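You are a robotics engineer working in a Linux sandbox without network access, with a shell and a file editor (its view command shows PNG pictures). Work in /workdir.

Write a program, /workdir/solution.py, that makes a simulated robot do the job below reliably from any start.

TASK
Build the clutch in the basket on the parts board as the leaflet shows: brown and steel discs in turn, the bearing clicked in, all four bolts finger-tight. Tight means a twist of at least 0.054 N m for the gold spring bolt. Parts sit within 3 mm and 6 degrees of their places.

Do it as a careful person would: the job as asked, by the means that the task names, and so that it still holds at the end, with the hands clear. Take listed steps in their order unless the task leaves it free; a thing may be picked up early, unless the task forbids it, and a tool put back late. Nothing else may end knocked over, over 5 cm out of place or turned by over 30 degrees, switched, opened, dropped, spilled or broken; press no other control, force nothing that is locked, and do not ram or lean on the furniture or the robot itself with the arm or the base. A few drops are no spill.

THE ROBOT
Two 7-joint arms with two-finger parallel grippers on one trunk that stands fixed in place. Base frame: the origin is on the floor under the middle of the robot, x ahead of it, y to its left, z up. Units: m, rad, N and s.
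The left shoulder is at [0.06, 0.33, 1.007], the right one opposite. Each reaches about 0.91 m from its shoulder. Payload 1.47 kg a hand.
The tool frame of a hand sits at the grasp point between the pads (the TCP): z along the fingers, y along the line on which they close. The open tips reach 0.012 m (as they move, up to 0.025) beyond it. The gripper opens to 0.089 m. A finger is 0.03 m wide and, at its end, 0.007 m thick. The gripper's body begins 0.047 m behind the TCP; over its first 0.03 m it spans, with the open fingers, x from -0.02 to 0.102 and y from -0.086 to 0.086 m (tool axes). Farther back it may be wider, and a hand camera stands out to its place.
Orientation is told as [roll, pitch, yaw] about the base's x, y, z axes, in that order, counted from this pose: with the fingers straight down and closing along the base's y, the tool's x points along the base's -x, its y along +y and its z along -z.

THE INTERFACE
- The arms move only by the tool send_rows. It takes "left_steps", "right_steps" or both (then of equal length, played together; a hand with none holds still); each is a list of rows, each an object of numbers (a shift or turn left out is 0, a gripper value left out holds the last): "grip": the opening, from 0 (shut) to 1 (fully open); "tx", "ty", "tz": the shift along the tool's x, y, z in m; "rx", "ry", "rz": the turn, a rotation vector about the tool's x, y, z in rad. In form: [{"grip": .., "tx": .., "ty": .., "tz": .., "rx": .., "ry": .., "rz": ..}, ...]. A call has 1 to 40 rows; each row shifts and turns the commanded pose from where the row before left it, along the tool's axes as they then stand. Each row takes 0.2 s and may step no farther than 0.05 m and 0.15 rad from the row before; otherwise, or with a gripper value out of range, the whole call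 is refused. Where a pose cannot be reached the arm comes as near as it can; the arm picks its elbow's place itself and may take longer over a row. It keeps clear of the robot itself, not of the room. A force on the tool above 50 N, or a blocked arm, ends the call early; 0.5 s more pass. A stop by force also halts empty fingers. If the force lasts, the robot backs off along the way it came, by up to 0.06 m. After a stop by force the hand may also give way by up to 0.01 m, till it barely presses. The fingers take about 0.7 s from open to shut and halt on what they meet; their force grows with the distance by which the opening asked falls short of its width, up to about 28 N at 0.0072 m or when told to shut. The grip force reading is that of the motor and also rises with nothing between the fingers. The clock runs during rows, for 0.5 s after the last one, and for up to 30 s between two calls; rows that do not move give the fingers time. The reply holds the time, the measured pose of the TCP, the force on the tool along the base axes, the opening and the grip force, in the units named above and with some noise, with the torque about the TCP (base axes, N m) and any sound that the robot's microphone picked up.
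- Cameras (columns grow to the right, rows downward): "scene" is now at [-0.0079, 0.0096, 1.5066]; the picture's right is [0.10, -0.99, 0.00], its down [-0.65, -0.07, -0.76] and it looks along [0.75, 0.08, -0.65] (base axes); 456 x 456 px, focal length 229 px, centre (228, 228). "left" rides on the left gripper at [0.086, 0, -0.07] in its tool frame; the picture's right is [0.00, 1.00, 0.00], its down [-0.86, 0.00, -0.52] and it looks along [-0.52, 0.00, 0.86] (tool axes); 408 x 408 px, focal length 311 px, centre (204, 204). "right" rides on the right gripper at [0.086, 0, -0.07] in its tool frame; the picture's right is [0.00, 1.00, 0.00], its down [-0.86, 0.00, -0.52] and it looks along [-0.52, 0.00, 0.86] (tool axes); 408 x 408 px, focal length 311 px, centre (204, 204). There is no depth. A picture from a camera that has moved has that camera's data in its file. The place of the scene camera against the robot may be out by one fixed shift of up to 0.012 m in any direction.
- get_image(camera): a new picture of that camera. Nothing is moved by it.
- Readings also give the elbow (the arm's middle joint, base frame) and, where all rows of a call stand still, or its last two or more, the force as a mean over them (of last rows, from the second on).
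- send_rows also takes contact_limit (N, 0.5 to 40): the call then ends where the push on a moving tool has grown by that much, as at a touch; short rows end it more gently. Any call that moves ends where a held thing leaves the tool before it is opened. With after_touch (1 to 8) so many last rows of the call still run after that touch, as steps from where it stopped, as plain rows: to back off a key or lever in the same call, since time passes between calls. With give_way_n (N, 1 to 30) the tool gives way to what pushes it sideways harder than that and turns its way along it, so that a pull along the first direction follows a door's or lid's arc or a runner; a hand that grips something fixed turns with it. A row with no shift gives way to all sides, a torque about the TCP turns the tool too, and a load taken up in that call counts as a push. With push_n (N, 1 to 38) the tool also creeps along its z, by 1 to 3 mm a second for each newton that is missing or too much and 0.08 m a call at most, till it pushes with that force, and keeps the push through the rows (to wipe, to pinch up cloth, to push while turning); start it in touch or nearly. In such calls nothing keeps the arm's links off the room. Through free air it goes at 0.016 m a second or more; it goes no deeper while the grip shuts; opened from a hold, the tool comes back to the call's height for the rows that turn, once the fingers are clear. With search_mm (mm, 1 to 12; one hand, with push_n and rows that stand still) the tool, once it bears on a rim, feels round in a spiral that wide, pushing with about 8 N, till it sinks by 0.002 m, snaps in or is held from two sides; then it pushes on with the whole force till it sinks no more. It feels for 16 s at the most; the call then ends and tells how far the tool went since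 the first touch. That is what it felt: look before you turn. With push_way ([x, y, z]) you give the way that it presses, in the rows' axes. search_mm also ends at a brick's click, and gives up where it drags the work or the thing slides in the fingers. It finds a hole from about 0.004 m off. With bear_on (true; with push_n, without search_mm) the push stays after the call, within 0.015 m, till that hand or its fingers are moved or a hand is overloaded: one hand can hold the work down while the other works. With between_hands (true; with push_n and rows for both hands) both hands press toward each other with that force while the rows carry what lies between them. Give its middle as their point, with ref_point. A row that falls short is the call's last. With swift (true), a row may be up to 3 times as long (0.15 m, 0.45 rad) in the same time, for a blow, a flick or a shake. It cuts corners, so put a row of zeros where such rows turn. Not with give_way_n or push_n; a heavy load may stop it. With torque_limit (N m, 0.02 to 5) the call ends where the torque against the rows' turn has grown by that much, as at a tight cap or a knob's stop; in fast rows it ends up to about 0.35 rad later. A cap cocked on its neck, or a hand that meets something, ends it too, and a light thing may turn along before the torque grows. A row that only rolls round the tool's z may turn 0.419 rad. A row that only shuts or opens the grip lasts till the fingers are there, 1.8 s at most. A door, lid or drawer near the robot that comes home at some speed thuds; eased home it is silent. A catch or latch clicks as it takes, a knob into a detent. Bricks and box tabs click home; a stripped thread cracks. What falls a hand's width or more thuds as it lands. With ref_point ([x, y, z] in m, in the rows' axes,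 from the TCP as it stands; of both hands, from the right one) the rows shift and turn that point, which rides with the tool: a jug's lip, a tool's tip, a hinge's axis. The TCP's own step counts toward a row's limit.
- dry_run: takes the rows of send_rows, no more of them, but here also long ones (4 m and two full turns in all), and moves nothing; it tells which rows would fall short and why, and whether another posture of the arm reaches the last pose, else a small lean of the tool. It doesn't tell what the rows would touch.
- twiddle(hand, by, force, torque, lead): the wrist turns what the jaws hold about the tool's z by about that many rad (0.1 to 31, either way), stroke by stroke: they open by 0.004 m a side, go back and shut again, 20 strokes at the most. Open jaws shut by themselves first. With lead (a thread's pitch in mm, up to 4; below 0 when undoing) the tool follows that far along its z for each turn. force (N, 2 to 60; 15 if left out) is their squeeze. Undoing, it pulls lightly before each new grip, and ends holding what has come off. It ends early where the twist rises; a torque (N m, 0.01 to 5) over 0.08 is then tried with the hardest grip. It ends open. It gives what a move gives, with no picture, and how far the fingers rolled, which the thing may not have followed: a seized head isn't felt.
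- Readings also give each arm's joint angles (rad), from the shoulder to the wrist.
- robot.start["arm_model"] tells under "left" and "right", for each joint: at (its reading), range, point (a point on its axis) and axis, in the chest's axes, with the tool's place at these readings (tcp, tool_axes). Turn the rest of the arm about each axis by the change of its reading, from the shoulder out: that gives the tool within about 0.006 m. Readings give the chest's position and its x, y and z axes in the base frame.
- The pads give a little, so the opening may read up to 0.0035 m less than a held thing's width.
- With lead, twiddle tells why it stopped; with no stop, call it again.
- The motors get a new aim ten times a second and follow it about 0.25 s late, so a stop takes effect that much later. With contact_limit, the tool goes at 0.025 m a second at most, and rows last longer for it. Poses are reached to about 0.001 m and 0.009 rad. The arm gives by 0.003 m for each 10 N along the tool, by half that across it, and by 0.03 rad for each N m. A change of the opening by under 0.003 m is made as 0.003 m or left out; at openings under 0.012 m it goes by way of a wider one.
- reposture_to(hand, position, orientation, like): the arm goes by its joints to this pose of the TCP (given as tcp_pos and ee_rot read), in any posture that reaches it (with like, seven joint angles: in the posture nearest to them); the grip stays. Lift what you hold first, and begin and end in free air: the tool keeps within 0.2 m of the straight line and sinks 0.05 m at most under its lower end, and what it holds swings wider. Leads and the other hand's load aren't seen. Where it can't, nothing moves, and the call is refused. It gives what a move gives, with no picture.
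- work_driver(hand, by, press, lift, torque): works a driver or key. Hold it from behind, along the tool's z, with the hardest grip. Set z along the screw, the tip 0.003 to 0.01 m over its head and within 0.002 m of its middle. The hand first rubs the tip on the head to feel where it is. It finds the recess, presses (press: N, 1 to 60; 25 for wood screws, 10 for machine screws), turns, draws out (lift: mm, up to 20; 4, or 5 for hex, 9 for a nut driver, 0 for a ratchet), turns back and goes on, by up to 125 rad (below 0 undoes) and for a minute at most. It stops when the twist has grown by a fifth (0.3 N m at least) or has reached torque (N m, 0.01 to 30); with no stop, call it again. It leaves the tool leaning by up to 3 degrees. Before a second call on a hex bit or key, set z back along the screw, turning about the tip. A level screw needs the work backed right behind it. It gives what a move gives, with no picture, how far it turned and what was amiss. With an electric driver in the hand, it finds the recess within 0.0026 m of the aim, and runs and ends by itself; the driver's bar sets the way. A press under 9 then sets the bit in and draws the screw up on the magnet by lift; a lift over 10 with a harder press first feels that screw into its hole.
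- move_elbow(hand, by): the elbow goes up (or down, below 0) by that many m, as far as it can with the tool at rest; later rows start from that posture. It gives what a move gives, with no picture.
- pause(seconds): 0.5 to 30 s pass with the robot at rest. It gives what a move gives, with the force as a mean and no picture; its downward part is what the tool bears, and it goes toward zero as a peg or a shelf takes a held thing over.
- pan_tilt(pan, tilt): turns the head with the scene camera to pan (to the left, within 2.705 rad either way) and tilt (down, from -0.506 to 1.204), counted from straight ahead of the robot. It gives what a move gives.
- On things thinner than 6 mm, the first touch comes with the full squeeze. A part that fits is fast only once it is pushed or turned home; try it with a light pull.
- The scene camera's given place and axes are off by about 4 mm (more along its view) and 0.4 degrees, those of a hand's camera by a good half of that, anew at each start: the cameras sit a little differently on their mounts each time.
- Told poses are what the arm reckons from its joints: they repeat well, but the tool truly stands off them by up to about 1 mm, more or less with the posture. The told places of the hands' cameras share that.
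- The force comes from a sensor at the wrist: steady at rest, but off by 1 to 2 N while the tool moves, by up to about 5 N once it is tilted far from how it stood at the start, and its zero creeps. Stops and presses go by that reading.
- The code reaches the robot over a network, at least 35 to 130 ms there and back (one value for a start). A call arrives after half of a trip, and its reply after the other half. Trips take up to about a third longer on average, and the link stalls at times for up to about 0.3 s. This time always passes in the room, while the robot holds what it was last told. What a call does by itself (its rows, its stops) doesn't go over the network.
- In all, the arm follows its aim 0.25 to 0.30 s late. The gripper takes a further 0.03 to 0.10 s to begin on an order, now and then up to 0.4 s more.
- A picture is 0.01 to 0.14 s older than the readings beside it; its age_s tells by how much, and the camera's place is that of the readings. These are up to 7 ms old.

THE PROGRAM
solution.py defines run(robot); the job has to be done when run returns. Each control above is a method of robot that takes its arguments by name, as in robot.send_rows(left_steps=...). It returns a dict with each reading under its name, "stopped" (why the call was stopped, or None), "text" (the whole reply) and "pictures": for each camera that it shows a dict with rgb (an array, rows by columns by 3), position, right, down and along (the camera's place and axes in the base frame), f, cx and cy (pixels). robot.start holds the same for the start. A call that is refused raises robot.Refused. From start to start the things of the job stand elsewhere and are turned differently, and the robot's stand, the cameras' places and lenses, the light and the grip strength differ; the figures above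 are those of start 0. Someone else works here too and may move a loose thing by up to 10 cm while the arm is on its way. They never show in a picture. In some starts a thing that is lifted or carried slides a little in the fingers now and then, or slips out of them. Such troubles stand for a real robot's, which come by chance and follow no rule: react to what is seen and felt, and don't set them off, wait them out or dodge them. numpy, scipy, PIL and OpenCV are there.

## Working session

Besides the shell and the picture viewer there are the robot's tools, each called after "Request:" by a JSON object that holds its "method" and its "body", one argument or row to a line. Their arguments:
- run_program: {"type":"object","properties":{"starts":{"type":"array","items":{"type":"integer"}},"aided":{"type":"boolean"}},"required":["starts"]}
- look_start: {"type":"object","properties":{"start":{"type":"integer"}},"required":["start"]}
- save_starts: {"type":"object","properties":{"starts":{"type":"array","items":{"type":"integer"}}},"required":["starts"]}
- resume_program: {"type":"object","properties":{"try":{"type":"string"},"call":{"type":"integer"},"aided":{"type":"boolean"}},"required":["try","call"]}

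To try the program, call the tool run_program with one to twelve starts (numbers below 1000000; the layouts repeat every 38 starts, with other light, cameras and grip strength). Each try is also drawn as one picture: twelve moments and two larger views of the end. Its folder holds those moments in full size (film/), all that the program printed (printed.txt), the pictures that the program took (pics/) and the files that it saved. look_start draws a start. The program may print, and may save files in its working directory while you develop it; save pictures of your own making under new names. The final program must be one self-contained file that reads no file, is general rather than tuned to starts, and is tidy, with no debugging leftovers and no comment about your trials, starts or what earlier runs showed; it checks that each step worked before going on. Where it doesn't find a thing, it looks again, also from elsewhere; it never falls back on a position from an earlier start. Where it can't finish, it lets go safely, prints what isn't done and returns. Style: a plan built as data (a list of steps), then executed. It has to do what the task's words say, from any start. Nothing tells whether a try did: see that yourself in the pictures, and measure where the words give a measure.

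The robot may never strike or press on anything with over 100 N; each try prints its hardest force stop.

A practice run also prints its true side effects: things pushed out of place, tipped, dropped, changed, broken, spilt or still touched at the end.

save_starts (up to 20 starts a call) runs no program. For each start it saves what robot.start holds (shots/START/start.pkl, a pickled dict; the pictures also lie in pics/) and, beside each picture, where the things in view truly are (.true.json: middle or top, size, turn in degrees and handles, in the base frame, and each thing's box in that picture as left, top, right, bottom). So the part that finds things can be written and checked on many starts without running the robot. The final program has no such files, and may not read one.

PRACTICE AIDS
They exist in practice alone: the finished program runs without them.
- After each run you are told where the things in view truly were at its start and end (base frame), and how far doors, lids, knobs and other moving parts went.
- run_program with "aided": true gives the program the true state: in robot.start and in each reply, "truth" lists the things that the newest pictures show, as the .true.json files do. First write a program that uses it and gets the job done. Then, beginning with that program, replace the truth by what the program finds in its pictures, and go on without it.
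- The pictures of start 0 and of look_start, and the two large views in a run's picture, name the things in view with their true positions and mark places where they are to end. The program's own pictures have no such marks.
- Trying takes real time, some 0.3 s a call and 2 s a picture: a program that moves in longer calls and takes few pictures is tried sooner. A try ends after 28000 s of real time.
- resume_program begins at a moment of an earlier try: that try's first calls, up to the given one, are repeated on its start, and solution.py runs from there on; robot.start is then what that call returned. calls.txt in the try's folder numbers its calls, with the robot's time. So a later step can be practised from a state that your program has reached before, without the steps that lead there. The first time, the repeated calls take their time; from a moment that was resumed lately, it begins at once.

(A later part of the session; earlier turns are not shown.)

```bash
cd /workdir && cat src/i_work.py
```

```text
# --------------------------------------------------------------------------- fitting the parts

@dataclass(frozen=True)
class Socket:
    """Levels in the basket, for the lower end of a part on its way in."""
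    rim: float  # the highest thing that it can catch on
    inside: float  # below this it is in
    slack: float  # it may be let go so far above its seat


SOCKETS = {PLATE: Socket(POST_TOP, 46 * MM, 18 * MM), BEARING: Socket(50.3 * MM, 48.3 * MM, 2.5 * MM),
           SPRING: Socket(POST_TOP, 36 * MM, 7 * MM), BOLT: Socket(POST_TOP, 53.2 * MM, 2 * MM),
           PIN: Socket(52 * MM, 48 * MM, 2.5 * MM)}
PROBES = 0.8 * MM * np.array([i * X + j * heading(60 * DEG) for i, j in itertools.product(range(-3, 4), repeat=2) if abs(i + j) < 4])
DISC_PITCH = 22 * DEG
TIGHT_TORQUE = 0.10
LOOSE_BOLT, TIGHT_BOLT = 49 * MM, 43 * MM


class Fitter(Worker):
    """The skills that put the clutch together."""

    def __init__(self, robot):
        super().__init__(robot)
        self.failures = []  # tool poses at which the fingers have just failed to get a part

    def level_of(self, where):
        return where[2, 3] - self.bench.basket[2, 3]

    def overhead(self, point, tips, width, yaws, arms=None):
        """The easiest arm and pose, fingers pointing down, with the tips at a level over a point of the basket."""
        spot, leans = (self.bench.basket @ shift(*point[:2], tips))[:3, 3], np.repeat([0, 2, 4, 6], len(yaws))

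        def rate(arm):
            across = unit(np.cross(spot - arm.chain.shoulder, Z))
            tools = np.array([pose(spot) @ spin(across, lean * DEG) @ spin(Z, yaw_of(self.bench.basket) + yaw)
                              @ pose(axes=HAND_DOWN) @ shift(z=-tip_reach(width)) for lean, yaw in zip(leans, itertools.cycle(yaws))])
            over = arm.chain.solve(moved(tools, 25 * MM * Z), self.bench.heights())[1]
            return arm.best_of(tools, over + 0.3 * leans ** 2, checked=False)
        return self.easiest(rate, arms)

    def hover_over(self, arm, tool, angles, width):
        """Looks at the basket from over a tool pose in it; gives that pose anew, and the picture."""
        local = inverse(self.bench.basket) @ tool
        way, posture = arm.lifted(tool, angles, 55 * MM)
        arm.travel(way[-1], posture, width)
        shot = arm.shoot()
        self.measure_basket(shot)
        return self.bench.basket @ local, shot

    def feel_top(self, point, expected):
        """Sets the shut finger tips on what is at a point of the basket; gives the picture taken before."""
        arm, tool, angles = self.overhead(point, expected, 0, np.arange(8) * 45 * DEG)
        tool, shot = self.hover_over(arm, tool, angles, FULL_OPENING)
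        arm.grip(0)
        arm.settle(moved(tool, 18 * MM * Z), 0.02)
        arm.feel(moved(tool, -4 * MM * Z))
        return shot, self.level_of(arm.tool @ shift(z=tip_reach(0)))

    # ----- small parts

    def grasp(self, arm, part, where, grip, up=Z):
        """Comes down on a part, whose pose is where, and shuts the fingers on it.

        Close to the floor, the fingers feel for it and take their height from there.
        """
        tool = where @ grip.tool
        self.failures.append(tool)
        gap = self.bench.heights(without=part).finger_gap(tool[None], grip.opening, 0)[0]
        by_floor = gap < 6 * MM and (part.kind.hole > 0 or grip.width > 2 * part.kind.radius - MM)
        arm.move(moved(tool, 30 * MM * up), step=0.02)
        arm.settle(moved(tool, 9 * MM * up), 0.02)
        if arm.feel(moved(tool, -(gap + 2.5 * MM) * by_floor * Z), 4) or by_floor:
            early = (arm.tool - tool)[:3, 3] @ up + gap * by_floor
            if early > 2.5 * MM:
                raise Setback(f"the fingers met something on their way to the {part.kind.name}")
            arm.rise(max(gap * by_floor, 0.5 * MM))
            where = moved(where, early * by_floor * Z)
        if not max(grip.width - grip.give, 0.4 * MM) < arm.grip(0) < grip.width + 2 * MM:
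            arm.grip(grip.opening)
            raise Setback(f"the fingers missed the {part.kind.name}")
        self.failures.clear()
        self.bench.loose.remove(part)
        arm.load = Part(part.kind, inverse(arm.aim) @ where)

    def take(self, part, move):
        arm = self.use(move.arm)
        if part.shots[0].arm is not arm:
            part.shots = [self.look(part.middle, 0.17, 45, arms=[arm]).without_fitted(part.kind)]
        arm.travel(move.start @ move.grip.tool @ HOVER, width=move.grip.opening)
        part.misses += 1  # unless it ends in the hand
        where = self.confirm(part, arm.shoot().without_fitted(part.kind))
        up = unit(Z + where[:3, 2]) if part.kind is PLATE else Z
        self.grasp(arm, part, nearest_alike(where, move.start, part.kind), move.grip, up)
        if up[2] < np.cos(5 * DEG):
            arm.move(moved(arm.aim, 20 * MM * up), step=0.01)
        arm.rise(30 * MM, 0.01)

    def put_down(self, arm, where, settled):
        """Sets the held part down on the board, and notes how it should then lie."""
        tool, kind = where @ inverse(arm.load.pose), arm.load.kind
        arm.travel(moved(tool, 30 * MM * Z))
        arm.move(moved(tool, 8 * MM * Z), step=0.015)
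        arm.feel(moved(tool, -4 * MM * Z))
        arm.let_go(max(kind.opening, arm.width + 7 * MM))
        self.bench.loose.insert(0, Part(kind, settled))
        arm.rise(35 * MM, 0.01)

    def plate_offset(self, shot, seat):
        """How far a seat on the pressure plate is from its place, as the plate has some play."""
        basket, plate = self.bench.basket, next(part for part in self.bench.fitted if part.kind is PLATE)
        sightings = sightings_of([shot], PLATE_OUTLINE, basket @ plate.pose, self.bench.heights())
        where, share, _ = fit_edges(sightings, basket @ plate.pose, (0.7, 0.7, 1, 0, 0, 1.5))
        offset = carry(inverse(basket) @ where @ inverse(plate.pose), np.array([seat]))[0] - seat
        return offset * (1, 1, 0) * (share > 0.35)

    def insert(self, move, seat):
        """Lowers the held part into its place, feeling round for the way in, and lets it go."""
        arm, bench = move.arm, self.bench
        kind, socket = arm.load.kind, SOCKETS[arm.load.kind]
        end = inverse(bench.basket) @ move.end
        above = moved(end, (socket.rim + 5 * MM - end[2, 3]) * Z)
        arm.travel(bench.basket @ above @ inverse(arm.load.pose) @ shift(z=-30 * MM))
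        shot = arm.shoot().without(Part(kind, arm.tool @ arm.load.pose))
        self.measure_basket(shot)
        offset = self.plate_offset(shot, seat) if kind in (BEARING, SPRING, PIN) else 0
        levels, index = np.full(len(PROBES), np.nan), norm(PROBES).argmin()
        while True:
            start, goal = (bench.basket @ moved(where, offset + PROBES[index]) @ inverse(arm.load.pose) for where in (above, end))
            if np.isnan(levels).all():
                arm.settle(start, 0.015)
            else:
                arm.move(moved(arm.aim, (start - arm.aim)[2, 3] * Z), start, step=0.015)
            arm.feel(moved(goal, -2 * MM * Z))
            levels[index] = self.level_of(arm.tool @ arm.load.pose)
            inside = socket.inside + np.clip(np.nanmax(levels) - socket.rim - MM, 0, 4 * MM)  # it may have slid in the fingers
            if levels[index] < inside:
                break
            index = np.nanargmin(levels)
            if levels[index] >= inside:
                if not np.isnan(levels).any():
                    raise Setback(f"the {kind.name} doesn't go in")
                deepest = PROBES[levels < levels[index] + 3 * MM].mean(0)
                index = np.where(np.isnan(levels), norm(PROBES - deepest), np.inf).argmin()
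        arm.let_go(move.grip.width + LET_GO)
        bench.fitted.append(Part(kind, pose(seat)))
        arm.rise(20 * MM, 0.01)

    def check_seat(self):
        """Makes sure by touch, and by colour where that tells, that the last part fitted is in its seat."""
        bench, part = self.bench, self.bench.fitted[-1]
        expected = max(part.pose[2, 3] + part.kind.length, POST_TOP * (part.kind is SPRING))
        shot, top = self.feel_top(part.pose[:3, 3], expected)
        shot.arm.rise(24 * MM)
        colour, seen = {SPRING: SPRING, BEARING: SEAL}.get(part.kind), True
        if colour:
            ring = carry(bench.basket @ part.pose, circle(colour.radius - 1.5 * MM, part.kind.length))
            seen = shot.sample(colour_map(shot, colour), shot.project(ring)).mean() > 0.15
        if abs(top - expected) > 3 * MM or not seen:
            bench.note_unfitted()
            raise Setback(f"the {part.kind.name} isn't in its seat")

    def fit_part(self, step):
        """Brings a small part or the plate to its seat, by way of the board if it has to be turned."""
        bench = self.bench
        if bench.is_last_fitted(step.kind, step.seat):
            return self.check_seat()
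        for _ in range(8):
            part, goal = self.find(step.kind), bench.basket @ pose(step.seat)
            if norm(part.middle - Part(step.kind, goal).middle) < 3 * MM and tilt_of(part.pose) < 10 * DEG:
                bench.loose.remove(part)
                return bench.fitted.append(Part(step.kind, pose(step.seat)))
            move = Planner(self.arms, bench, part, self.failures).next_move(goal, SOCKETS[step.kind].slack)
            if not move:
                part.misses += 1
                raise Setback(f"no grip takes the {step.kind.name} from where it lies")
            self.take(part, move)
            if move.end is None:
                self.set_aside(move.arm)
            elif move.settled is not None:
                self.put_down(move.arm, move.end, move.settled)
            else:
                self.insert(move, step.seat)
                return self.check_seat()
        raise Setback(f"the {step.kind.name} can't be turned the right way up")

    def click_bearing(self, step):
        """Presses the bearing home with the shut finger tips."""
        shot, top = self.feel_top(step.seat, step.seat[2] + BEARING.length)
        arm = shot.arm
        for force in (30, 37) if top > step.seat[2] + BEARING.length - 3 * MM else ():
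            if not self.clicked():
                arm.send([{}] * 15, push_n=force)
        arm.send([{"tz": -0.01}] * 3)
        arm.aim = arm.tool
        if not self.clicked():
            raise Setback("the bearing didn't click")
        self.bench.fitted[-1].pose = pose(step.seat)

    def clicked(self):
        return any("snap" in sound or "click" in sound for arm in self.both for sound in arm.heard)

    def tighten_bolt(self, step):
        """Turns a bolt in by its head until it is finger-tight, and feels that it is down."""
        if not self.bench.is_last_fitted(BOLT, step.seat):
            self.fit_part(replace(step, seat=(*step.seat[:2], LOOSE_BOLT)))
        flange, width = BOLT.body[1, 1], 16 * MM
        arm, tool, angles = self.overhead(step.seat, step.seat[2] + flange, width, np.arange(12) * 30 * DEG)
        tool, _ = self.hover_over(arm, tool, angles, width)
        arm.settle(moved(tool, 20 * MM * Z), 0.02)
        stopped = ""
        for _ in range(5):
            arm.feel(moved(arm.aim, (tool[2, 3] - 3 * MM - arm.aim[2, 3]) * Z))
            height = self.level_of(arm.tool) - tip_reach(width) - flange - step.seat[2]
            if height < 3 * MM and "twist at the wrist rose" in stopped:
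                self.bench.fitted[-1].pose = pose(step.seat)
                arm.rise(15 * MM)
                return arm.rise(25 * MM)
            arm.rise(1.5 * MM)
            if height > 10.5 * MM or ("nothing" in stopped and arm.grip(0) < 2 * POST_RADIUS + 0.4 * MM):
                arm.grip(width)
                self.bench.note_unfitted()
                raise Setback("the bolt isn't in its hole")
            for _ in range(4):
                stopped = arm.call("twiddle", hand=arm.side, by=15, lead=1.0, torque=TIGHT_TORQUE)["stopped"] or ""
                if stopped:
                    break
            arm.aim = arm.tool
            arm.grip(width)
            arm.rise(2 * MM)
        raise Setback("the bolt isn't tight")

    # ----- discs

    def disc_in_basket(self, kind, seat):
        """The pose of a disc that is in its seat or, if brown, lies on top of the basket; else None."""
        bench = self.bench
        arm, tool, angles = self.overhead((0, 0), 40 * MM, FULL_OPENING, np.arange(4) * 90 * DEG)
        shot = self.hover_over(arm, tool, angles, FULL_OPENING)[1]
        room, seated = bench.with_only().heights(), bench.basket @ pose(seat)
        if kind is STEEL:
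            return seated if brownness(shot, kind, seated, room) < 0.05 else None
        on_top = bench.basket @ level(0, 0, WALL_TOP, 22.5 * DEG)
        on_top = scan([Sighting(shot, disc_outline(kind, kind.length), on_top, None, shot.layers)], on_top, 14 * MM, 22 * DEG, 1.5 * MM)
        on_top, _ = fit_disc_edges([shot], Part(kind, on_top), None, (2, 2, 0.5, 0, 0, 3), (3, 2, 1.5))
        where = max(seated, on_top, key=lambda where: brownness(shot, kind, where, room))
        return where if brownness(shot, kind, where, room) > 0.3 else None

    def find_disc(self, kind, seat):
        """The next disc of this kind; one that has been let go or lost is looked for."""
        disc = next(part for part in self.bench.loose if part.kind is kind)
        if not disc.known:
            where = self.disc_in_basket(kind, seat) if self.bench.is_in_basket(disc.middle, 0.04) else None
            if where is None:
                self.search_ring(disc)
            else:
                disc.pose, disc.known = where, True
        return disc

    def slide_disc(self, disc, by):
        """Draws a flat disc along with the shut finger tips, set down inside its ring."""
        room, way = self.bench.heights(without=disc), unit(by)
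        inside = disc.middle + 24 * MM * way
        inside = inside + (tip_reach(0) - room.gap(inside, 16)) * Z
        tools = np.array([aligned(inside, -Z, way) @ spin(Z, turn * DEG) for turn in (0, 90, 180, 270)])
        costs = np.where(np.minimum(room.hand_gap(tools, 0, 0), room.hand_gap(moved(tools, by), 0, 0)) > -2.5 * MM, 0, np.inf)
        arm, hover, angles = self.easiest(lambda arm: arm.best_of(moved(tools, 25 * MM * Z), costs, checked=False))
        arm.travel(hover, angles, 0)
        disc.known = False
        arm.feel(moved(hover, -29 * MM * Z))
        arm.rise(0.5 * MM)
        arm.feel(moved(arm.aim, by + (1 + abs(hover[:3, 1] @ way)) * 6.4 * MM * way), 10)
        disc.pose = moved(disc.pose, by)
        arm.move(moved(arm.aim, -3 * MM * way))
        arm.rise(25 * MM, 0.01)

    def take_disc(self, disc, move):
        """Takes a disc, after a last look at it."""
        bench, kind, grip = self.bench, disc.kind, move.grip
        arm, room = self.use(move.arm), bench.heights(without=disc)
        hover = disc.pose @ grip.tool @ shift(z=-40 * MM)
        if grip.width == kind.length:
            (angles,), _ = arm.chain.solve(hover[None], room)
            arm.travel(hover @ spin(Z, -np.sign(angles[6]) * 55 * DEG), width=grip.opening)
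        else:
            arm.travel(disc.pose @ grip.tool @ HOVER, width=FULL_OPENING if grip.width == RING_GRIP else grip.opening)
        shot = arm.shoot()
        if bench.is_in_basket(disc.middle):
            self.measure_basket(shot)
        where, share = fit_disc_edges([shot], disc, room, (2, 2, 0.3 if tilt_of(disc.pose) < 4 * DEG else 2, 1, 1, 1))
        disc.known = False  # from now on, until it is in the hand
        if share < 0.25:
            raise Setback(f"the {kind.name} is no longer where it was")
        where = moved(disc.pose, Part(kind, where).middle - disc.middle)
        arm.move(where @ grip.tool @ shift(z=-40 * MM))
        if grip.width == kind.length:
            self.draw_disc(arm, disc, where, grip)
        elif grip.width == RING_GRIP:
            self.hold_ring(arm, disc, where, grip)
        else:
            self.grasp(arm, disc, where, grip, -arm.aim[:3, 2])
            arm.rise(35 * MM, 0.01)

    def draw_disc(self, arm, disc, where, grip):
        """Pinches a disc's faces and draws it up in its own plane, and out of the rack toward the basket."""
        def uphill(normal):
            return unit(Z - normal[2] * normal)
        board = self.bench.board
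        self.grasp(arm, disc, where, grip, uphill(where[:3, 2]))
        arm.load.pose = inverse(face_pinch(disc.kind, 22.5 * DEG))
        arm.move(moved(arm.aim, 33 * MM * uphill(arm.aim[:3, 1])), step=0.01)
        out = moved(arm.aim, 0.042 * Z - 0.13 * board[:3, 1])
        if (inverse(board) @ where)[1, 3] > RACK_Y - 0.04 and arm.reaches(out):
            arm.move(out, step=0.02)

    def hold_ring(self, arm, disc, where, grip):
        """Puts the fingers into a disc and spreads them till their backs hold it."""
        tool = where @ grip.tool
        self.failures.append(tool)
        arm.grip(grip.opening)
        arm.move(tool @ shift(z=-22 * MM))
        if arm.feel(tool, 4) and norm((arm.tool - tool)[:3, 3]) > 3.5 * MM:
            raise Setback(f"the fingers don't get into the {disc.kind.name}")
        arm.grip(RING_GRIP + 7 * MM)
        self.failures.clear()
        self.bench.loose.remove(disc)
        arm.load = Part(disc.kind, inverse(arm.aim) @ where)

    def leave_disc(self, arm, width, seat):
        """Lets a disc go over the basket; until it is seen, a brown one counts as lying on top of it."""
        kind = arm.load.kind
        arm.let_go(width)
        self.bench.loose.insert(0, Part(kind, self.bench.basket @ shift(z=WALL_TOP if kind is BROWN else seat[2]), known=False))

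    def lay_disc(self, arm, seat):
        """Slants a pinched disc over the basket, sets its far edge down and lets it drop.

        A steel disc goes straight to its seat; a brown one is laid with its tabs on the basket's wall.
        """
        bench, disc, room = self.bench, arm.load, self.bench.heights()
        by_faces, brown = arm.width < 6 * MM, disc.kind is BROWN
        opening = (14 * MM if brown else 9 * MM) if by_faces else arm.width + 8 * MM
        far_edge = shift(51.6 * MM, 0, WALL_TOP + 3.5 * MM) if brown else shift(53 * MM, 0, seat[2] + 2.5 * MM)
        slanted = far_edge @ spin(Y, 10 * DEG if brown and not by_faces else DISC_PITCH) @ shift(-DISC_OUTSIDE)
        across = disc.middle - tip_reach(arm.width) * Z
        tools = np.array([bench.basket @ spin(Z, azimuth * DEG) @ slanted @ inverse(aligned(disc.middle, normal, np.cross(normal, across)))
                          for azimuth in np.arange(0 if brown and by_faces else 22.5, 360, 45)
                          for normal in (disc.pose[:3, 2], -disc.pose[:3, 2])])
        raised = np.maximum(0, 1.5 * MM - room.finger_gap(tools, opening, 1))
        tools = moved(tools, raised[:, None] * Z)
        costs = np.where(room.gap(carry(tools, body_points(opening)), 6).min(1) < 5 * MM, np.inf, raised / (3 * MM))
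        _, hover, angles = self.easiest(lambda arm: arm.best_of(moved(tools, 35 * MM * Z), costs, checked=False), [arm])
        local, ahead = inverse(bench.basket) @ moved(hover, -35 * MM * Z), unit(hover[:3, :3] @ across * (1, 1, 0))
        arm.travel(hover, angles)
        shot = arm.shoot()
        self.measure_basket(shot.without(Part(disc.kind, arm.tool @ disc.pose)) if by_faces else shot)
        tool = bench.basket @ local
        for by in np.array([0, -2.5, 2, -5]) * MM:
            arm.move(moved(tool, 30 * MM * Z + by * ahead))
            if not arm.feel(moved(tool, by * ahead), 4) or (arm.tool - tool)[2, 3] < 4 * MM or brown:
                break
        self.leave_disc(arm, opening, seat)
        if brown and by_faces:
            tips = arm.aim @ shift(z=tip_reach(opening))
            lowered = pose(bench.basket[:3, 3] - 46.3 * MM * ahead + 62 * MM * Z, (spin(np.cross(Z, ahead), 20 * DEG) @ tips)[:3, :3])
            arm.move(*between(tips, lowered, 4 * MM) @ shift(z=-tip_reach(opening)))
        arm.move(arm.aim @ shift(z=-20 * MM), step=3 * MM)

    def drop_in(self, arm, seat):
        """Centres a disc that is held from inside over the basket, turns its tabs to the slots and lets it slide down."""
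        bench, disc = self.bench, Part(arm.load.kind, arm.aim @ arm.load.pose)
        height = WALL_TOP + 2.2 * MM + arm.load.middle[2] + disc.kind.length / 2
        arm.rise(max(3.5 * MM, height - self.level_of(arm.aim) + disc.kind.radius * np.sin(tilt_of(disc.pose))))
        centred = aligned(bench.basket[:3, 3] + height * Z, -Z, arm.aim[:3, 1])
        turn = wrapped(yaw_of(centred @ arm.load.pose) - yaw_of(bench.basket), 45 * DEG) * (disc.kind is BROWN)
        arm.move(centred, *between(centred, centred @ spin(Z, turn), turn=0.06), step=4 * MM)
        arm.feel(moved(arm.aim, -8.5 * MM * Z))
        self.leave_disc(arm, 64 * MM, seat)
        arm.rise(35 * MM, 0.01)

    def fit_disc(self, step):
        """Brings a disc to its seat, from the rack or from wherever it has come to lie."""
        bench, seated = self.bench, Part(step.kind, pose(step.seat))
        for _ in range(9):
            if self.active.load:
                place = self.drop_in if self.active.width > RING_GRIP / 2 else self.lay_disc
                place(self.active, step.seat)
            disc = self.find_disc(step.kind, step.seat)
            if norm(disc.middle - carry(bench.basket, seated.middle[None])[0]) < 2.5 * MM:
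                bench.loose.remove(disc)
                return bench.fitted.append(seated)
            planner = Planner(self.arms, bench, disc, self.failures)
            if move := planner.disc_move():
                self.take_disc(disc, move)
            elif (slide := planner.disc_slide()) is not None:
                self.slide_disc(disc, slide)
            else:
                disc.known = False
                raise Setback(f"no grip takes the {step.kind.name} from where it lies")
        raise Setback(f"the {step.kind.name} doesn't go down into the basket")

    # ----- when something goes wrong

    def set_aside(self, arm):
        """Puts the held part down on a free spot of the board, the same way up."""
        bench, kind, room = self.bench, arm.load.kind, self.bench.heights()
        axes = pose(axes=(arm.aim @ arm.load.pose)[:3, :3])
        places = np.array([room.resting(kind, pose(spot) @ spin(Z, yaw) @ axes)
                           for spot in bench.free_spots(kind, room) for yaw in np.arange(8) * 45 * DEG])
        if not len(places):
            raise Setback(f"there is no room for the {kind.name} on the board")
        tools = places @ inverse(arm.load.pose)
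        tools = moved(tools, np.maximum(0, MM - room.finger_gap(tools, arm.width + 7 * MM, 0))[:, None] * Z)
        _, tool, _ = self.easiest(lambda arm: arm.best_of(tools, 0, checked=False), [arm])
        self.put_down(arm, tool @ arm.load.pose, tool @ arm.load.pose)

    def make_safe(self):
        """Lifts the working hand clear and puts down what it holds."""
        arm = self.active
        if arm:
            arm.aim = arm.tool
            with contextlib.suppress(Setback):
                arm.rise(24 * MM, 0.01)
                arm.rise(20 * MM)
            with contextlib.suppress(Setback):
                if arm.load and arm.load.kind in SMALL_PARTS:
                    self.set_aside(arm)

    def stand_clear(self):
        """Lowers what a hand still holds onto what is under it, lets go, and takes both hands away."""
        for arm in self.both:
            with contextlib.suppress(Setback):
                if arm.load:
                    arm.feel(moved(arm.aim, -0.25 * Z))
                    arm.let_go(arm.width + (-10 if arm.width > RING_GRIP - 5 * MM else 10) * MM)
                    arm.rise(35 * MM, 0.01)
                arm.park()
```

```bash
cd /workdir && cat src/c_arm.py; tail -30 runs/041_start1947/calls.txt | cut -c1-260
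```

```text
# --------------------------------------------------------------------------- the arms

FULL_OPENING = 89 * MM
PAD_HALF = 15 * MM
HAND_DOWN = np.diag([-1.0, 1.0, -1.0])
CAMERA_ON_TOOL = aligned((0.0857, 0, -0.0702), (-0.5175, 0, 0.8557), (-0.8557, 0, -0.5175))
HAND_BODY = [((-0.024, 0.024), (-0.053, 0.053), (-0.070, -0.047)),
             ((-0.036, 0.036), (-0.053, 0.053), (-0.170, -0.070)),
             ((-0.056, -0.036), (-0.030, 0.030), (-0.118, -0.080)),
             ((0.036, 0.107), (-0.030, 0.030), (-0.105, -0.062))]


def tip_reach(width):
    """How far the finger tips stand beyond the TCP; they swing on an arc as they open."""
    return 0.0251 - 0.055 + np.sqrt(0.055 ** 2 - ((width - 0.018) / 2) ** 2)


def finger_boxes(width):
    """Pad, back and knuckle of each finger, in the tool's frame."""
    tip, inner = tip_reach(width), width / 2
    return [(xs, (side * inner, side * (inner + thick)), (tip - back, tip - front))
            for side in (-1, 1)
            for xs, thick, front, back in (((-PAD_HALF, PAD_HALF), 0.0065, 0.0, 0.040),
                                           ((-0.009, 0.009), 0.013, 0.008, 0.042),
                                           ((-0.015, 0.015), 0.020, 0.040, 0.060))]


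def finger_points(width):
    return np.vstack([edge_points(*box, 0.0044) for box in finger_boxes(width)[:2] + finger_boxes(width)[3:5]])


def body_points(width):
    span = 0.052 + 0.38 * width
    links = (-0.015, 0.015), (-span, span), (-0.080, tip_reach(width) - 0.058)
    return np.vstack([edge_points(*box, 0.014) for box in finger_boxes(width)[2::3] + [links] + HAND_BODY])


class Chain:
    """Kinematics of one arm, for many postures at once."""

    def __init__(self, model, chest):
        self.at = np.array(model["at"])
        self.low, self.high = np.array(model["range"]).T
        self.points = carry(chest, np.vstack([model["point"], model["tcp"]]))
        self.axes = unit(np.array(model["axis"]) @ chest[:3, :3].T)
        self.tool_axes = Rotation.from_matrix(chest[:3, :3] @ np.array(model["tool_axes"]).T).as_matrix()
        self.skew = np.array([np.cross(np.eye(3), axis) for axis in self.axes])
        self.shoulder = self.points[1]

    def forward(self, angles):
        """Joint positions, joint axes and tool pose of each posture."""
        turns = np.atleast_2d(angles) - self.at
        joints, axes = np.empty((len(turns), 8, 3)), np.empty((len(turns), 7, 3))
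        joints[:, 0], rotation = self.points[0], np.eye(3)
        for j, skew in enumerate(self.skew):
            axes[:, j] = rotation @ self.axes[j]
            turn = turns[:, j, None, None]
            rotation = rotation @ (np.eye(3) + np.sin(turn) * skew + (1 - np.cos(turn)) * (skew @ skew))
            joints[:, j + 1] = joints[:, j] + rotation @ (self.points[j + 1] - self.points[j])
        tools = np.tile(np.eye(4), (len(turns), 1, 1))
        tools[:, :3, :3], tools[:, :3, 3] = rotation @ self.tool_axes, joints[:, 7]
        return joints, axes, tools

    def approach(self, angles, goals, rounds, ease=np.ones(7), damping=1e-5):
        """Least joint motion toward the goals; returns the postures and what is left to go."""
        for _ in range(rounds + 1):
            joints, axes, tools = self.forward(angles)
            turn = rotation_vector(goals[..., :3, :3] @ tools[:, :3, :3].swapaxes(1, 2))
            error = np.hstack([goals[..., :3, 3] - tools[:, :3, 3], turn])
            lever = np.concatenate([np.cross(axes, joints[:, 7:] - joints[:, :7]), axes], 2)
            eased = lever * ease[:, None]
            change = (eased @ np.linalg.solve(lever.swapaxes(1, 2) @ eased + damping * np.eye(6), error[..., None]))[..., 0]
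            angles = angles + change / np.maximum(1, np.abs(change / np.sqrt(ease)).max(1, keepdims=True) / 0.4)
        return angles, norm(error[:, :3]) + 0.2 * norm(error[:, 3:])

    def follow(self, angles, path):
        """The postures that the arm goes through along a path of tool poses, and the worst miss."""
        postures, worst = [], 0.0
        for goal in path:
            angles, miss = self.approach(np.atleast_2d(angles), goal, 3)
            postures.append(angles[0])
            worst = max(worst, miss[0])
        return np.array(postures), worst

    def strain(self, angles, room):
        """A cost for postures near a joint's limit, full stretch, a flat wrist or the furniture."""
        def short(value, enough, scale):
            return (np.maximum(0, enough - value) / scale) ** 2
        joints = self.forward(angles)[0]
        margin = np.minimum(angles - self.low, self.high - angles).min(1)
        off_trunk = np.maximum(joints[:, 5:, 0] - 0.2, np.abs(joints[:, 5:, 1]) - 0.28).min(1)
        return (short(margin, 0.55, 0.25) + short(angles[:, 3], 0.85, 0.3) + short(off_trunk, 0.03, 0.03)
                + short(room.arm_gap(joints), 0.03, 0.012) + 0.3 * short(angles[:, 5], 0.4, 0.6)
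                + 0.15 * angles[:, 2] ** 2 + 0.08 * angles[:, 4] ** 2)

    def solve(self, goals, room):
        """The easiest posture for each tool pose and its strain, which is infinite out of reach."""
        best, least = np.zeros((len(goals), 7)), np.full(len(goals), np.inf)
        wrists = goals[:, :3, 3] - 0.247 * goals[:, :3, 2] - self.shoulder
        near = np.flatnonzero(norm(wrists) < 0.73)
        if not len(near):
            return best, least
        hand = np.sign(self.axes[0, 2])
        for swivel in (0.0, -0.8, 0.8):
            angles = np.tile([0, 0.2, swivel, 1.8, 0, 1.0, 0], (len(near), 1))
            angles[:, 0] = hand * np.arctan2(wrists[near, 1], wrists[near, 0]) - 0.7 * swivel
            angles, _ = self.approach(angles, goals[near], 8, np.array([1, 1, 0.02, 1, 1, 1, 30]), 2e-3)
            angles[:, 3] = np.maximum(angles[:, 3], 0.6)
            angles, miss = self.approach(angles, goals[near], 7, np.array([1, 1, 0.1, 1, 1, 1, 1]))
            angles[:, 6] = wrapped(angles[:, 6])
            strain = np.where((miss < 0.3 * MM) & (angles[:, 3] > 0.45), self.strain(angles, room), np.inf)
            better = strain < np.minimum(least[near], TOO_STRAINED)
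            best[near[better]], least[near[better]] = angles[better], strain[better]
        return best, least


TOO_STRAINED = 3.0
LEFT_THE_TOOL = "the held thing left the tool"


class Arm:
    """One arm with its gripper and camera."""

    def __init__(self, robot, side, readings, bench):
        self.robot, self.side, self.readings, self.bench = robot, side, readings, bench
        chest = pose(readings["chest position"], np.array(readings["chest axes"]).T)
        self.chain = Chain(readings["arm_model"][side], chest)
        self.aim = self.tool
        self.mount = np.eye(4)  # from the camera's told pose to its true one
        self.offsets = []  # from the camera's told place to where the TCP's reading puts it
        self.wood = WOOD  # the board's colour in this camera
        self.load = None  # the held Part, with its pose in the tool's frame
        self.heard = []  # the texts of the replies that told of a sound

    def reading(self, name):
        return np.array(self.readings[f"{self.side}_{name}"])

    @property
    def tool(self):
        return pose(self.reading("tcp_pos"), Rotation.from_euler("xyz", self.reading("ee_rot")).as_matrix() @ HAND_DOWN)

    @property
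    def angles(self):
        return self.reading("joint angles")

    @property
    def width(self):
        return float(self.reading("width"))

    def call(self, control, **arguments):
        try:
            reply = getattr(self.robot, control)(**arguments)
        except self.robot.Refused as refusal:
            raise Refusal(f"{control} was refused: {refusal}") from None
        self.readings.update(reply)
        if "heard:" in reply["text"]:
            self.heard.append(reply["text"].split("heard:")[1].splitlines()[0])
        if LEFT_THE_TOOL in (reply["stopped"] or "") and self.load:
            self.bench.note_lost(self.load.kind, Part(self.load.kind, self.tool @ self.load.pose).middle)
            self.load = None
            raise self.halted(reply["stopped"])
        return reply

    def halted(self, reason):
        return Setback(f"the {self.side} arm was stopped: {reason.split(': ')[-1].split(';')[0]}")

    def send(self, rows, **options):
        return self.call("send_rows", **{f"{self.side}_steps": rows}, **options)

    def grip(self, width):
        self.send([{"grip": float(np.clip(width / FULL_OPENING, 0, 1))}])
        return self.width

    def let_go(self, width):
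        self.load = None
        self.grip(width)

    def play(self, path, step=0.04, **options):
        """Runs through the tool poses of a path; returns why it was stopped, if it was."""
        poses = [self.aim]
        for goal in path:
            poses += between(poses[-1], goal, step)
        changes = [inverse(a) @ b for a, b in zip(poses, poses[1:])]
        rows = [dict(zip(("tx", "ty", "tz", "rx", "ry", "rz"), map(float, [*c[:3, 3], *rotation_vector(c)])))
                for c in changes]
        for first in range(0, len(rows), 40):
            stopped = self.send(rows[first:first + 40], **options)["stopped"]
            if stopped:
                self.aim = self.tool
                if "row's line" in stopped:
                    way = unit(poses[-1][:3, 3] - poses[-2][:3, 3])
                    self.aim = moved(poses[-1], way * (way @ (self.tool - poses[-1])[:3, 3]))
                return stopped
        self.aim = poses[-1]
        return None

    def is_at(self, goal):
        error = inverse(goal) @ self.tool
        return norm(error[:3, 3]) < 1.3 * MM and norm(rotation_vector(error)) < 0.7 * DEG

    def move(self, *path, step=0.04):
        """Moves through free air to the last pose of a path."""
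        for _ in range(3):
            stopped = self.play(path, step)
            if stopped and (LEFT_THE_TOOL not in stopped or len(path) > 3):
                raise self.halted(stopped)
            if not self.is_at(path[-1]):
                self.call("pause", seconds=0.5)
            if self.is_at(path[-1]):
                return
            self.aim, path = self.tool, path[-1:]
        if norm((self.tool - path[-1])[:3, 3]) > 3 * MM:
            raise Setback(f"the {self.side} arm fell short of its goal")

    def settle(self, goal, step=0.04):
        """Moves to a pose, and then takes out what the arm is off by when it is at rest."""
        self.move(goal, step=step)
        self.call("pause", seconds=0.5)
        self.aim = self.tool
        self.move(goal)

    def rise(self, height, step=0.04):
        self.move(self.lifted(self.aim, self.angles, height)[0][-1], step=step)

    def reaches(self, goal):
        """Whether the straight way to a pose is within reach."""
        postures, miss = self.chain.follow(self.angles, between(self.aim, goal, 0.02))
        return miss < MM and postures[:, 3].min() > 0.5

    def feel(self, goal, force=3.0):
        """Moves gently to a pose; True if the hand touched something on the way."""
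        stopped = self.play([goal], 2.5 * MM, contact_limit=force)
        if stopped and "as much as was asked" not in stopped:
            raise self.halted(stopped)
        return bool(stopped)

    def is_clear(self, path, room):
        """Whether hand and load keep off everything along a path, or no nearer than at its ends."""
        path = np.array(path)
        for berth in 6, 0:
            gaps = room.hand_gap(path, self.width, berth)
            if self.load:
                rims = self.load.kind.rims(96).reshape(-1, 3)
                gaps = np.minimum(gaps, room.gap(carry(path @ self.load.pose, rims), berth).min(1))
            if gaps.min() < min(10 * MM, max(0, gaps[0]), max(0, gaps[-1])) - 0.5 * MM and (berth == 0 or min(gaps[0], gaps[-1]) > 0):
                return False
        return True

    def lifted(self, tool, angles, height):
        """The way up from a pose, drawn toward the shoulder where the reach would not do."""
        inward = unit((self.chain.shoulder - tool[:3, 3]) * (1, 1, 0))
        for draw in (0.0, 0.3, 0.7):
            way = between(tool, moved(tool, height * (Z + draw * inward)), 0.02)
            postures, miss = self.chain.follow(angles, way)
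            if miss < MM and postures[-1, 3] > min(0.5 if height < 0.025 else 0.6, angles[3] - 0.02):
                break
        return way, postures[-1]

    def travel(self, goal, angles=None, width=None):
        """Goes over all that is in the way to a tool pose, arriving in about the given posture."""
        if width is not None:
            self.travel(goal, angles)
            if abs(self.width - width) > MM:
                self.grip(width)
            return
        room = self.bench.heights()
        if angles is None:
            (angles,), (strain,) = self.chain.solve(goal[None], room)
            if np.isinf(strain):
                raise Setback(f"the {self.side} arm can't reach where it has to go")
        origin = self.aim, self.angles
        for height in (0.0, 0.02, 0.04, 0.07, 0.10, 0.14, 0.19):
            up, start = self.lifted(*origin, height)
            down, end = self.lifted(goal, angles, height)
            line = np.linspace(start, end, int(np.abs(end - start).max() / 0.04) + 2)
            joints, _, across = self.chain.forward(line)
            across = [up[-1], *across[1:-1], down[-1]]
            if not self.is_clear(across, room) or room.arm_gap(joints).min() < 0:
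                continue
            across = spaced(across)
            postures, miss = self.chain.follow(start, across)
            strain, planned = self.chain.strain(postures, room), self.chain.strain(line, room)
            if miss < MM and strain.max() < planned.max() + 1.5 and strain[-1] < planned[-1] + 0.5:
                return self.move(*[up[-1]] * (height > 0), *across, *[goal] * (height > 0))
            if height >= 0.07 and self.repose(up[-1], down[-1], end):
                return self.move(goal)
        raise Setback(f"the {self.side} arm finds no free way")

    def repose(self, start, goal, angles):
        """Goes from start to goal by the joints, into the given posture; False if the robot won't."""
        self.move(start)
        orientation = Rotation.from_matrix(goal[:3, :3] @ HAND_DOWN).as_euler("xyz")
        try:
            stopped = self.call("reposture_to", hand=self.side, position=goal[:3, 3].tolist(),
                                orientation=orientation.tolist(), like=angles.tolist())["stopped"]
        except Refusal:
            return False
        self.aim = self.tool if stopped else goal
        if stopped:
            raise self.halted(stopped)
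        return True

    def park(self):
        """Takes the hand out of the other arm's way."""
        inward = np.arange(0, 70, 10) * DEG
        ways = yaw_of(self.bench.board) + np.sign(self.chain.shoulder[1]) * (45 * DEG - inward)
        spots = np.array([pose(self.chain.shoulder + 0.32 * heading(way), HAND_DOWN) @ spin(Z, np.pi - way) for way in ways])
        _, spot, angles = self.best_of(spots, 5 * inward)
        if norm((self.tool - spot)[:3, 3]) > 0.1:
            self.travel(spot, angles)

    def best_of(self, tools, costs, checked=True):
        """Of several tool poses, the free one that is easiest to go to: cost, pose and posture."""
        room = self.bench.heights()
        angles, strain = self.chain.solve(tools, room)
        costs = costs + strain + 0.25 * norm(angles - self.angles)
        if checked:
            costs[room.hand_gap(tools, FULL_OPENING, 6) < 12 * MM] = np.inf
        return costs.min(), tools[costs.argmin()], angles[costs.argmin()]

    def view_of(self, target, distance, elevation, unlike=(), normal=None):
        """The easiest way to look at a point, from another side than the given camera places.

        A flat thing with the given normal is not looked at edge on.
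        """
        azimuth, slope = np.array(list(itertools.product(np.arange(0, 360, 20), (15, 0, -12, -25)))).T * DEG
        ahead, pitch = heading(azimuth), (elevation + slope)[:, None]
        along, down = ahead * np.cos(pitch) - Z * np.sin(pitch), ahead * np.sin(pitch) + Z * np.cos(pitch)
        tools = np.array([aligned(target - distance * a, a, d) for a, d in zip(along, down)]) @ inverse(CAMERA_ON_TOOL)
        costs = (slope / (14 * DEG)) ** 2
        sight = target - 6 * MM * Z - along[:, None] * np.arange(25, 150, 3)[:, None] * MM
        costs += 6 * (self.bench.heights().gap(sight, 4).min(1) < 0)
        for eye in unlike:
            costs += 12 * np.maximum(0, along @ unit(target - eye) - 0.7)
        if normal is not None:
            costs += 8 * ramp(np.abs(along @ normal), 0.7, 0.2)
        return self.best_of(tools, costs)

    def shoot(self):
        self.call("pause", seconds=0.5)
        self.aim = self.tool
        picture = self.robot.get_image(camera=self.side)["pictures"][self.side]
        self.offsets.append((self.tool @ CAMERA_ON_TOOL)[:3, 3] - picture["position"])
        return Shot({**picture, "position": picture["position"] + np.mean(self.offsets, 0)}, self)


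def spaced(path, step=0.036, turn=0.13):
    """Thins out a dense path (without its first pose) to about one pose for each row."""
    kept = [path[0]]
    for last, this in zip(path, path[1:]):
        change = inverse(kept[-1]) @ this
        if (norm(change[:3, 3]) > step or norm(rotation_vector(change)) > turn) and last is not kept[-1]:
            kept.append(last)
    return kept[1:] + [path[-1]]

120 188.5 s send_rows
121 189.6 s pause
122 190.4 s send_rows
123 191.5 s pause
124 192.3 s send_rows
125 193.6 s pause
126 195.1 s send_rows
127 196.2 s pause
128 197.0 s send_rows
129 198.1 s pause
130 199.0 s send_rows
131 200.1 s pause
132 200.9 s send_rows
133 202.0 s pause
134 202.8 s send_rows
135 203.9 s pause
136 204.7 s send_rows
137 205.8 s pause
138 207.3 s send_rows
139 208.3 s pause
140 209.4 s send_rows
141 210.5 s pause
142 211.3 s send_rows
143 212.4 s pause
144 213.4 s send_rows
145 214.5 s pause
146 215.3 s send_rows
147 216.4 s pause
148 217.2 s send_rows
149 218.3 s pause
```

```bash
cd /workdir && cat runs/041_start1942/log.txt | cut -c1-160; ls runs/041_start1942 runs/041_start1942/pics | head -120
```

```text
0 finding the parts  c71 t117  | 
1 brown disc 1  c124 t206  -101.4 g2.9 -71.9 -40.0 g81.1 -40.1 | [-0.5 -0.5 -0.5] t0 y180
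2 steel disc 1  c152 t256  -97.4 g1.7 -46.8 | [-0.6 -0.6  0.9] t0 y166
3 brown disc 2  c203 t332  -101.8 g2.9 -71.9 -40.1 g81.6 -40.1 | [-0.7 -0.4 -0.1] t0 y180
4 steel disc 2  c231 t382  -96.4 g1.7 -50.7 | [-0.3 -0.3  0. ] t0 y166
5 brown disc 3  c285 t461  -101.9 g2.9 -68.9 -39.8 g80.9 -39.5 | [-0.4  0.7  0.1] t0 y45
6 steel disc 3  c312 t506  -98.2 g1.7 -53.8 | [-0.4 -1.3  0.6] t0 y-13
   ! 325 send_rows stopped in row 4 (left hand): the held thing left the tool;  
brown disc 4: the left arm was stopped: the held thing left the tool
   found brown disc [-119, 208, 57] t89 after 5 shots (from #41) err 1.3 true t90
   take [-119, 208, 57] t89: left pinch tool t14 cost 0.6 z1.5
7 brown disc 4  c380 t647  -102.4 g2.9 -100.8 g2.9 -71.6 | [-3.5  4.9 10.2] t10 y6
   found pressure plate [93, -155, -1] t0 after 5 shots (from #49) err 0.6 true t0
pressure plate: the pressure plate isn't in its seat
   found pressure plate [0, 1, 36] t6 after 9 shots (from #57) err 0.4 true t6
   move pressure plate tilt 6: right lean 0 w33 tools 6/0 -> seat
pressure plate: the pressure plate isn't in its seat
   found pressure plate [1, 1, 36] t6 after 9 shots (from #70) err 0.8 true t6
   move pressure plate tilt 6: right lean 0 w33 tools 6/0 -> seat
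pressure plate: the pressure plate isn't in its seat
pressure plate: the pressure plate isn't to be seen
pressure plate: the pressure plate isn't to be seen
pressure plate: the pressure plate isn't to be seen
pressure plate: the pressure plate isn't to be seen
8 pressure plate FAILED c1524 t3243  -17.0 g33.1 T37.5 g0.0 T61.2 -56.6 g32.4 T36.5 g0.0 T61.3 -55.8 g33.1 T43.9 g0.0 T68.2 | [-1.2 -1.4 17.2] t8 y-90
runs/041_start1942:
calls.txt
data.pkl
film
film.png
log.txt
pics
printed.txt
solution.py

runs/041_start1942/pics:
000_left.json
000_left.png
000_right.json
000_right.png
000_scene.json
000_scene.png
001_scene.json
001_scene.png
007_left.json
007_left.png
012_left.json
012_left.png
017_left.json
017_left.png
022_left.json
022_left.png
027_left.json
027_left.png
035_right.json
035_right.png
040_right.json
040_right.png
045_right.json
045_right.png
050_right.json
050_right.png
055_right.json
055_right.png
060_right.json
060_right.png
067_right.json
067_right.png
072_right.json
072_right.png
077_right.json
077_right.png
081_right.json
081_right.png
087_right.json
087_right.png
098_left.json
098_left.png
1000_left.json
1000_left.png
1005_left.json
1005_left.png
1009_left.json
1009_left.png
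1013_left.json
1013_left.png
1017_left.json
1017_left.png
1022_left.json
1022_left.png
1026_left.json
1026_left.png
1030_left.json
1030_left.png
1034_left.json
1034_left.png
1039_left.json
1039_left.png
1045_left.json
1045_left.png
1050_left.json
1050_left.png
1057_right.json
1057_right.png
1061_right.json
1061_right.png
1066_right.json
1066_right.png
1070_right.json
1070_right.png
1074_right.json
1074_right.png
1078_right.json
1078_right.png
1082_right.json
1082_right.png
1086_right.json
1086_right.png
1094_left.json
1094_left.png
1098_left.json
1098_left.png
1103_left.json
1103_left.png
1107_left.json
1107_left.png
1111_left.json
1111_left.png
1115_left.json
1115_left.png
1119_left.json
1119_left.png
1123_left.json
1123_left.png
1127_left.json
1127_left.png
1132_left.json
1132_left.png
1139_right.json
1139_right.png
113_left.json
113_left.png
1143_right.json
1143_right.png
1151_right.json
```

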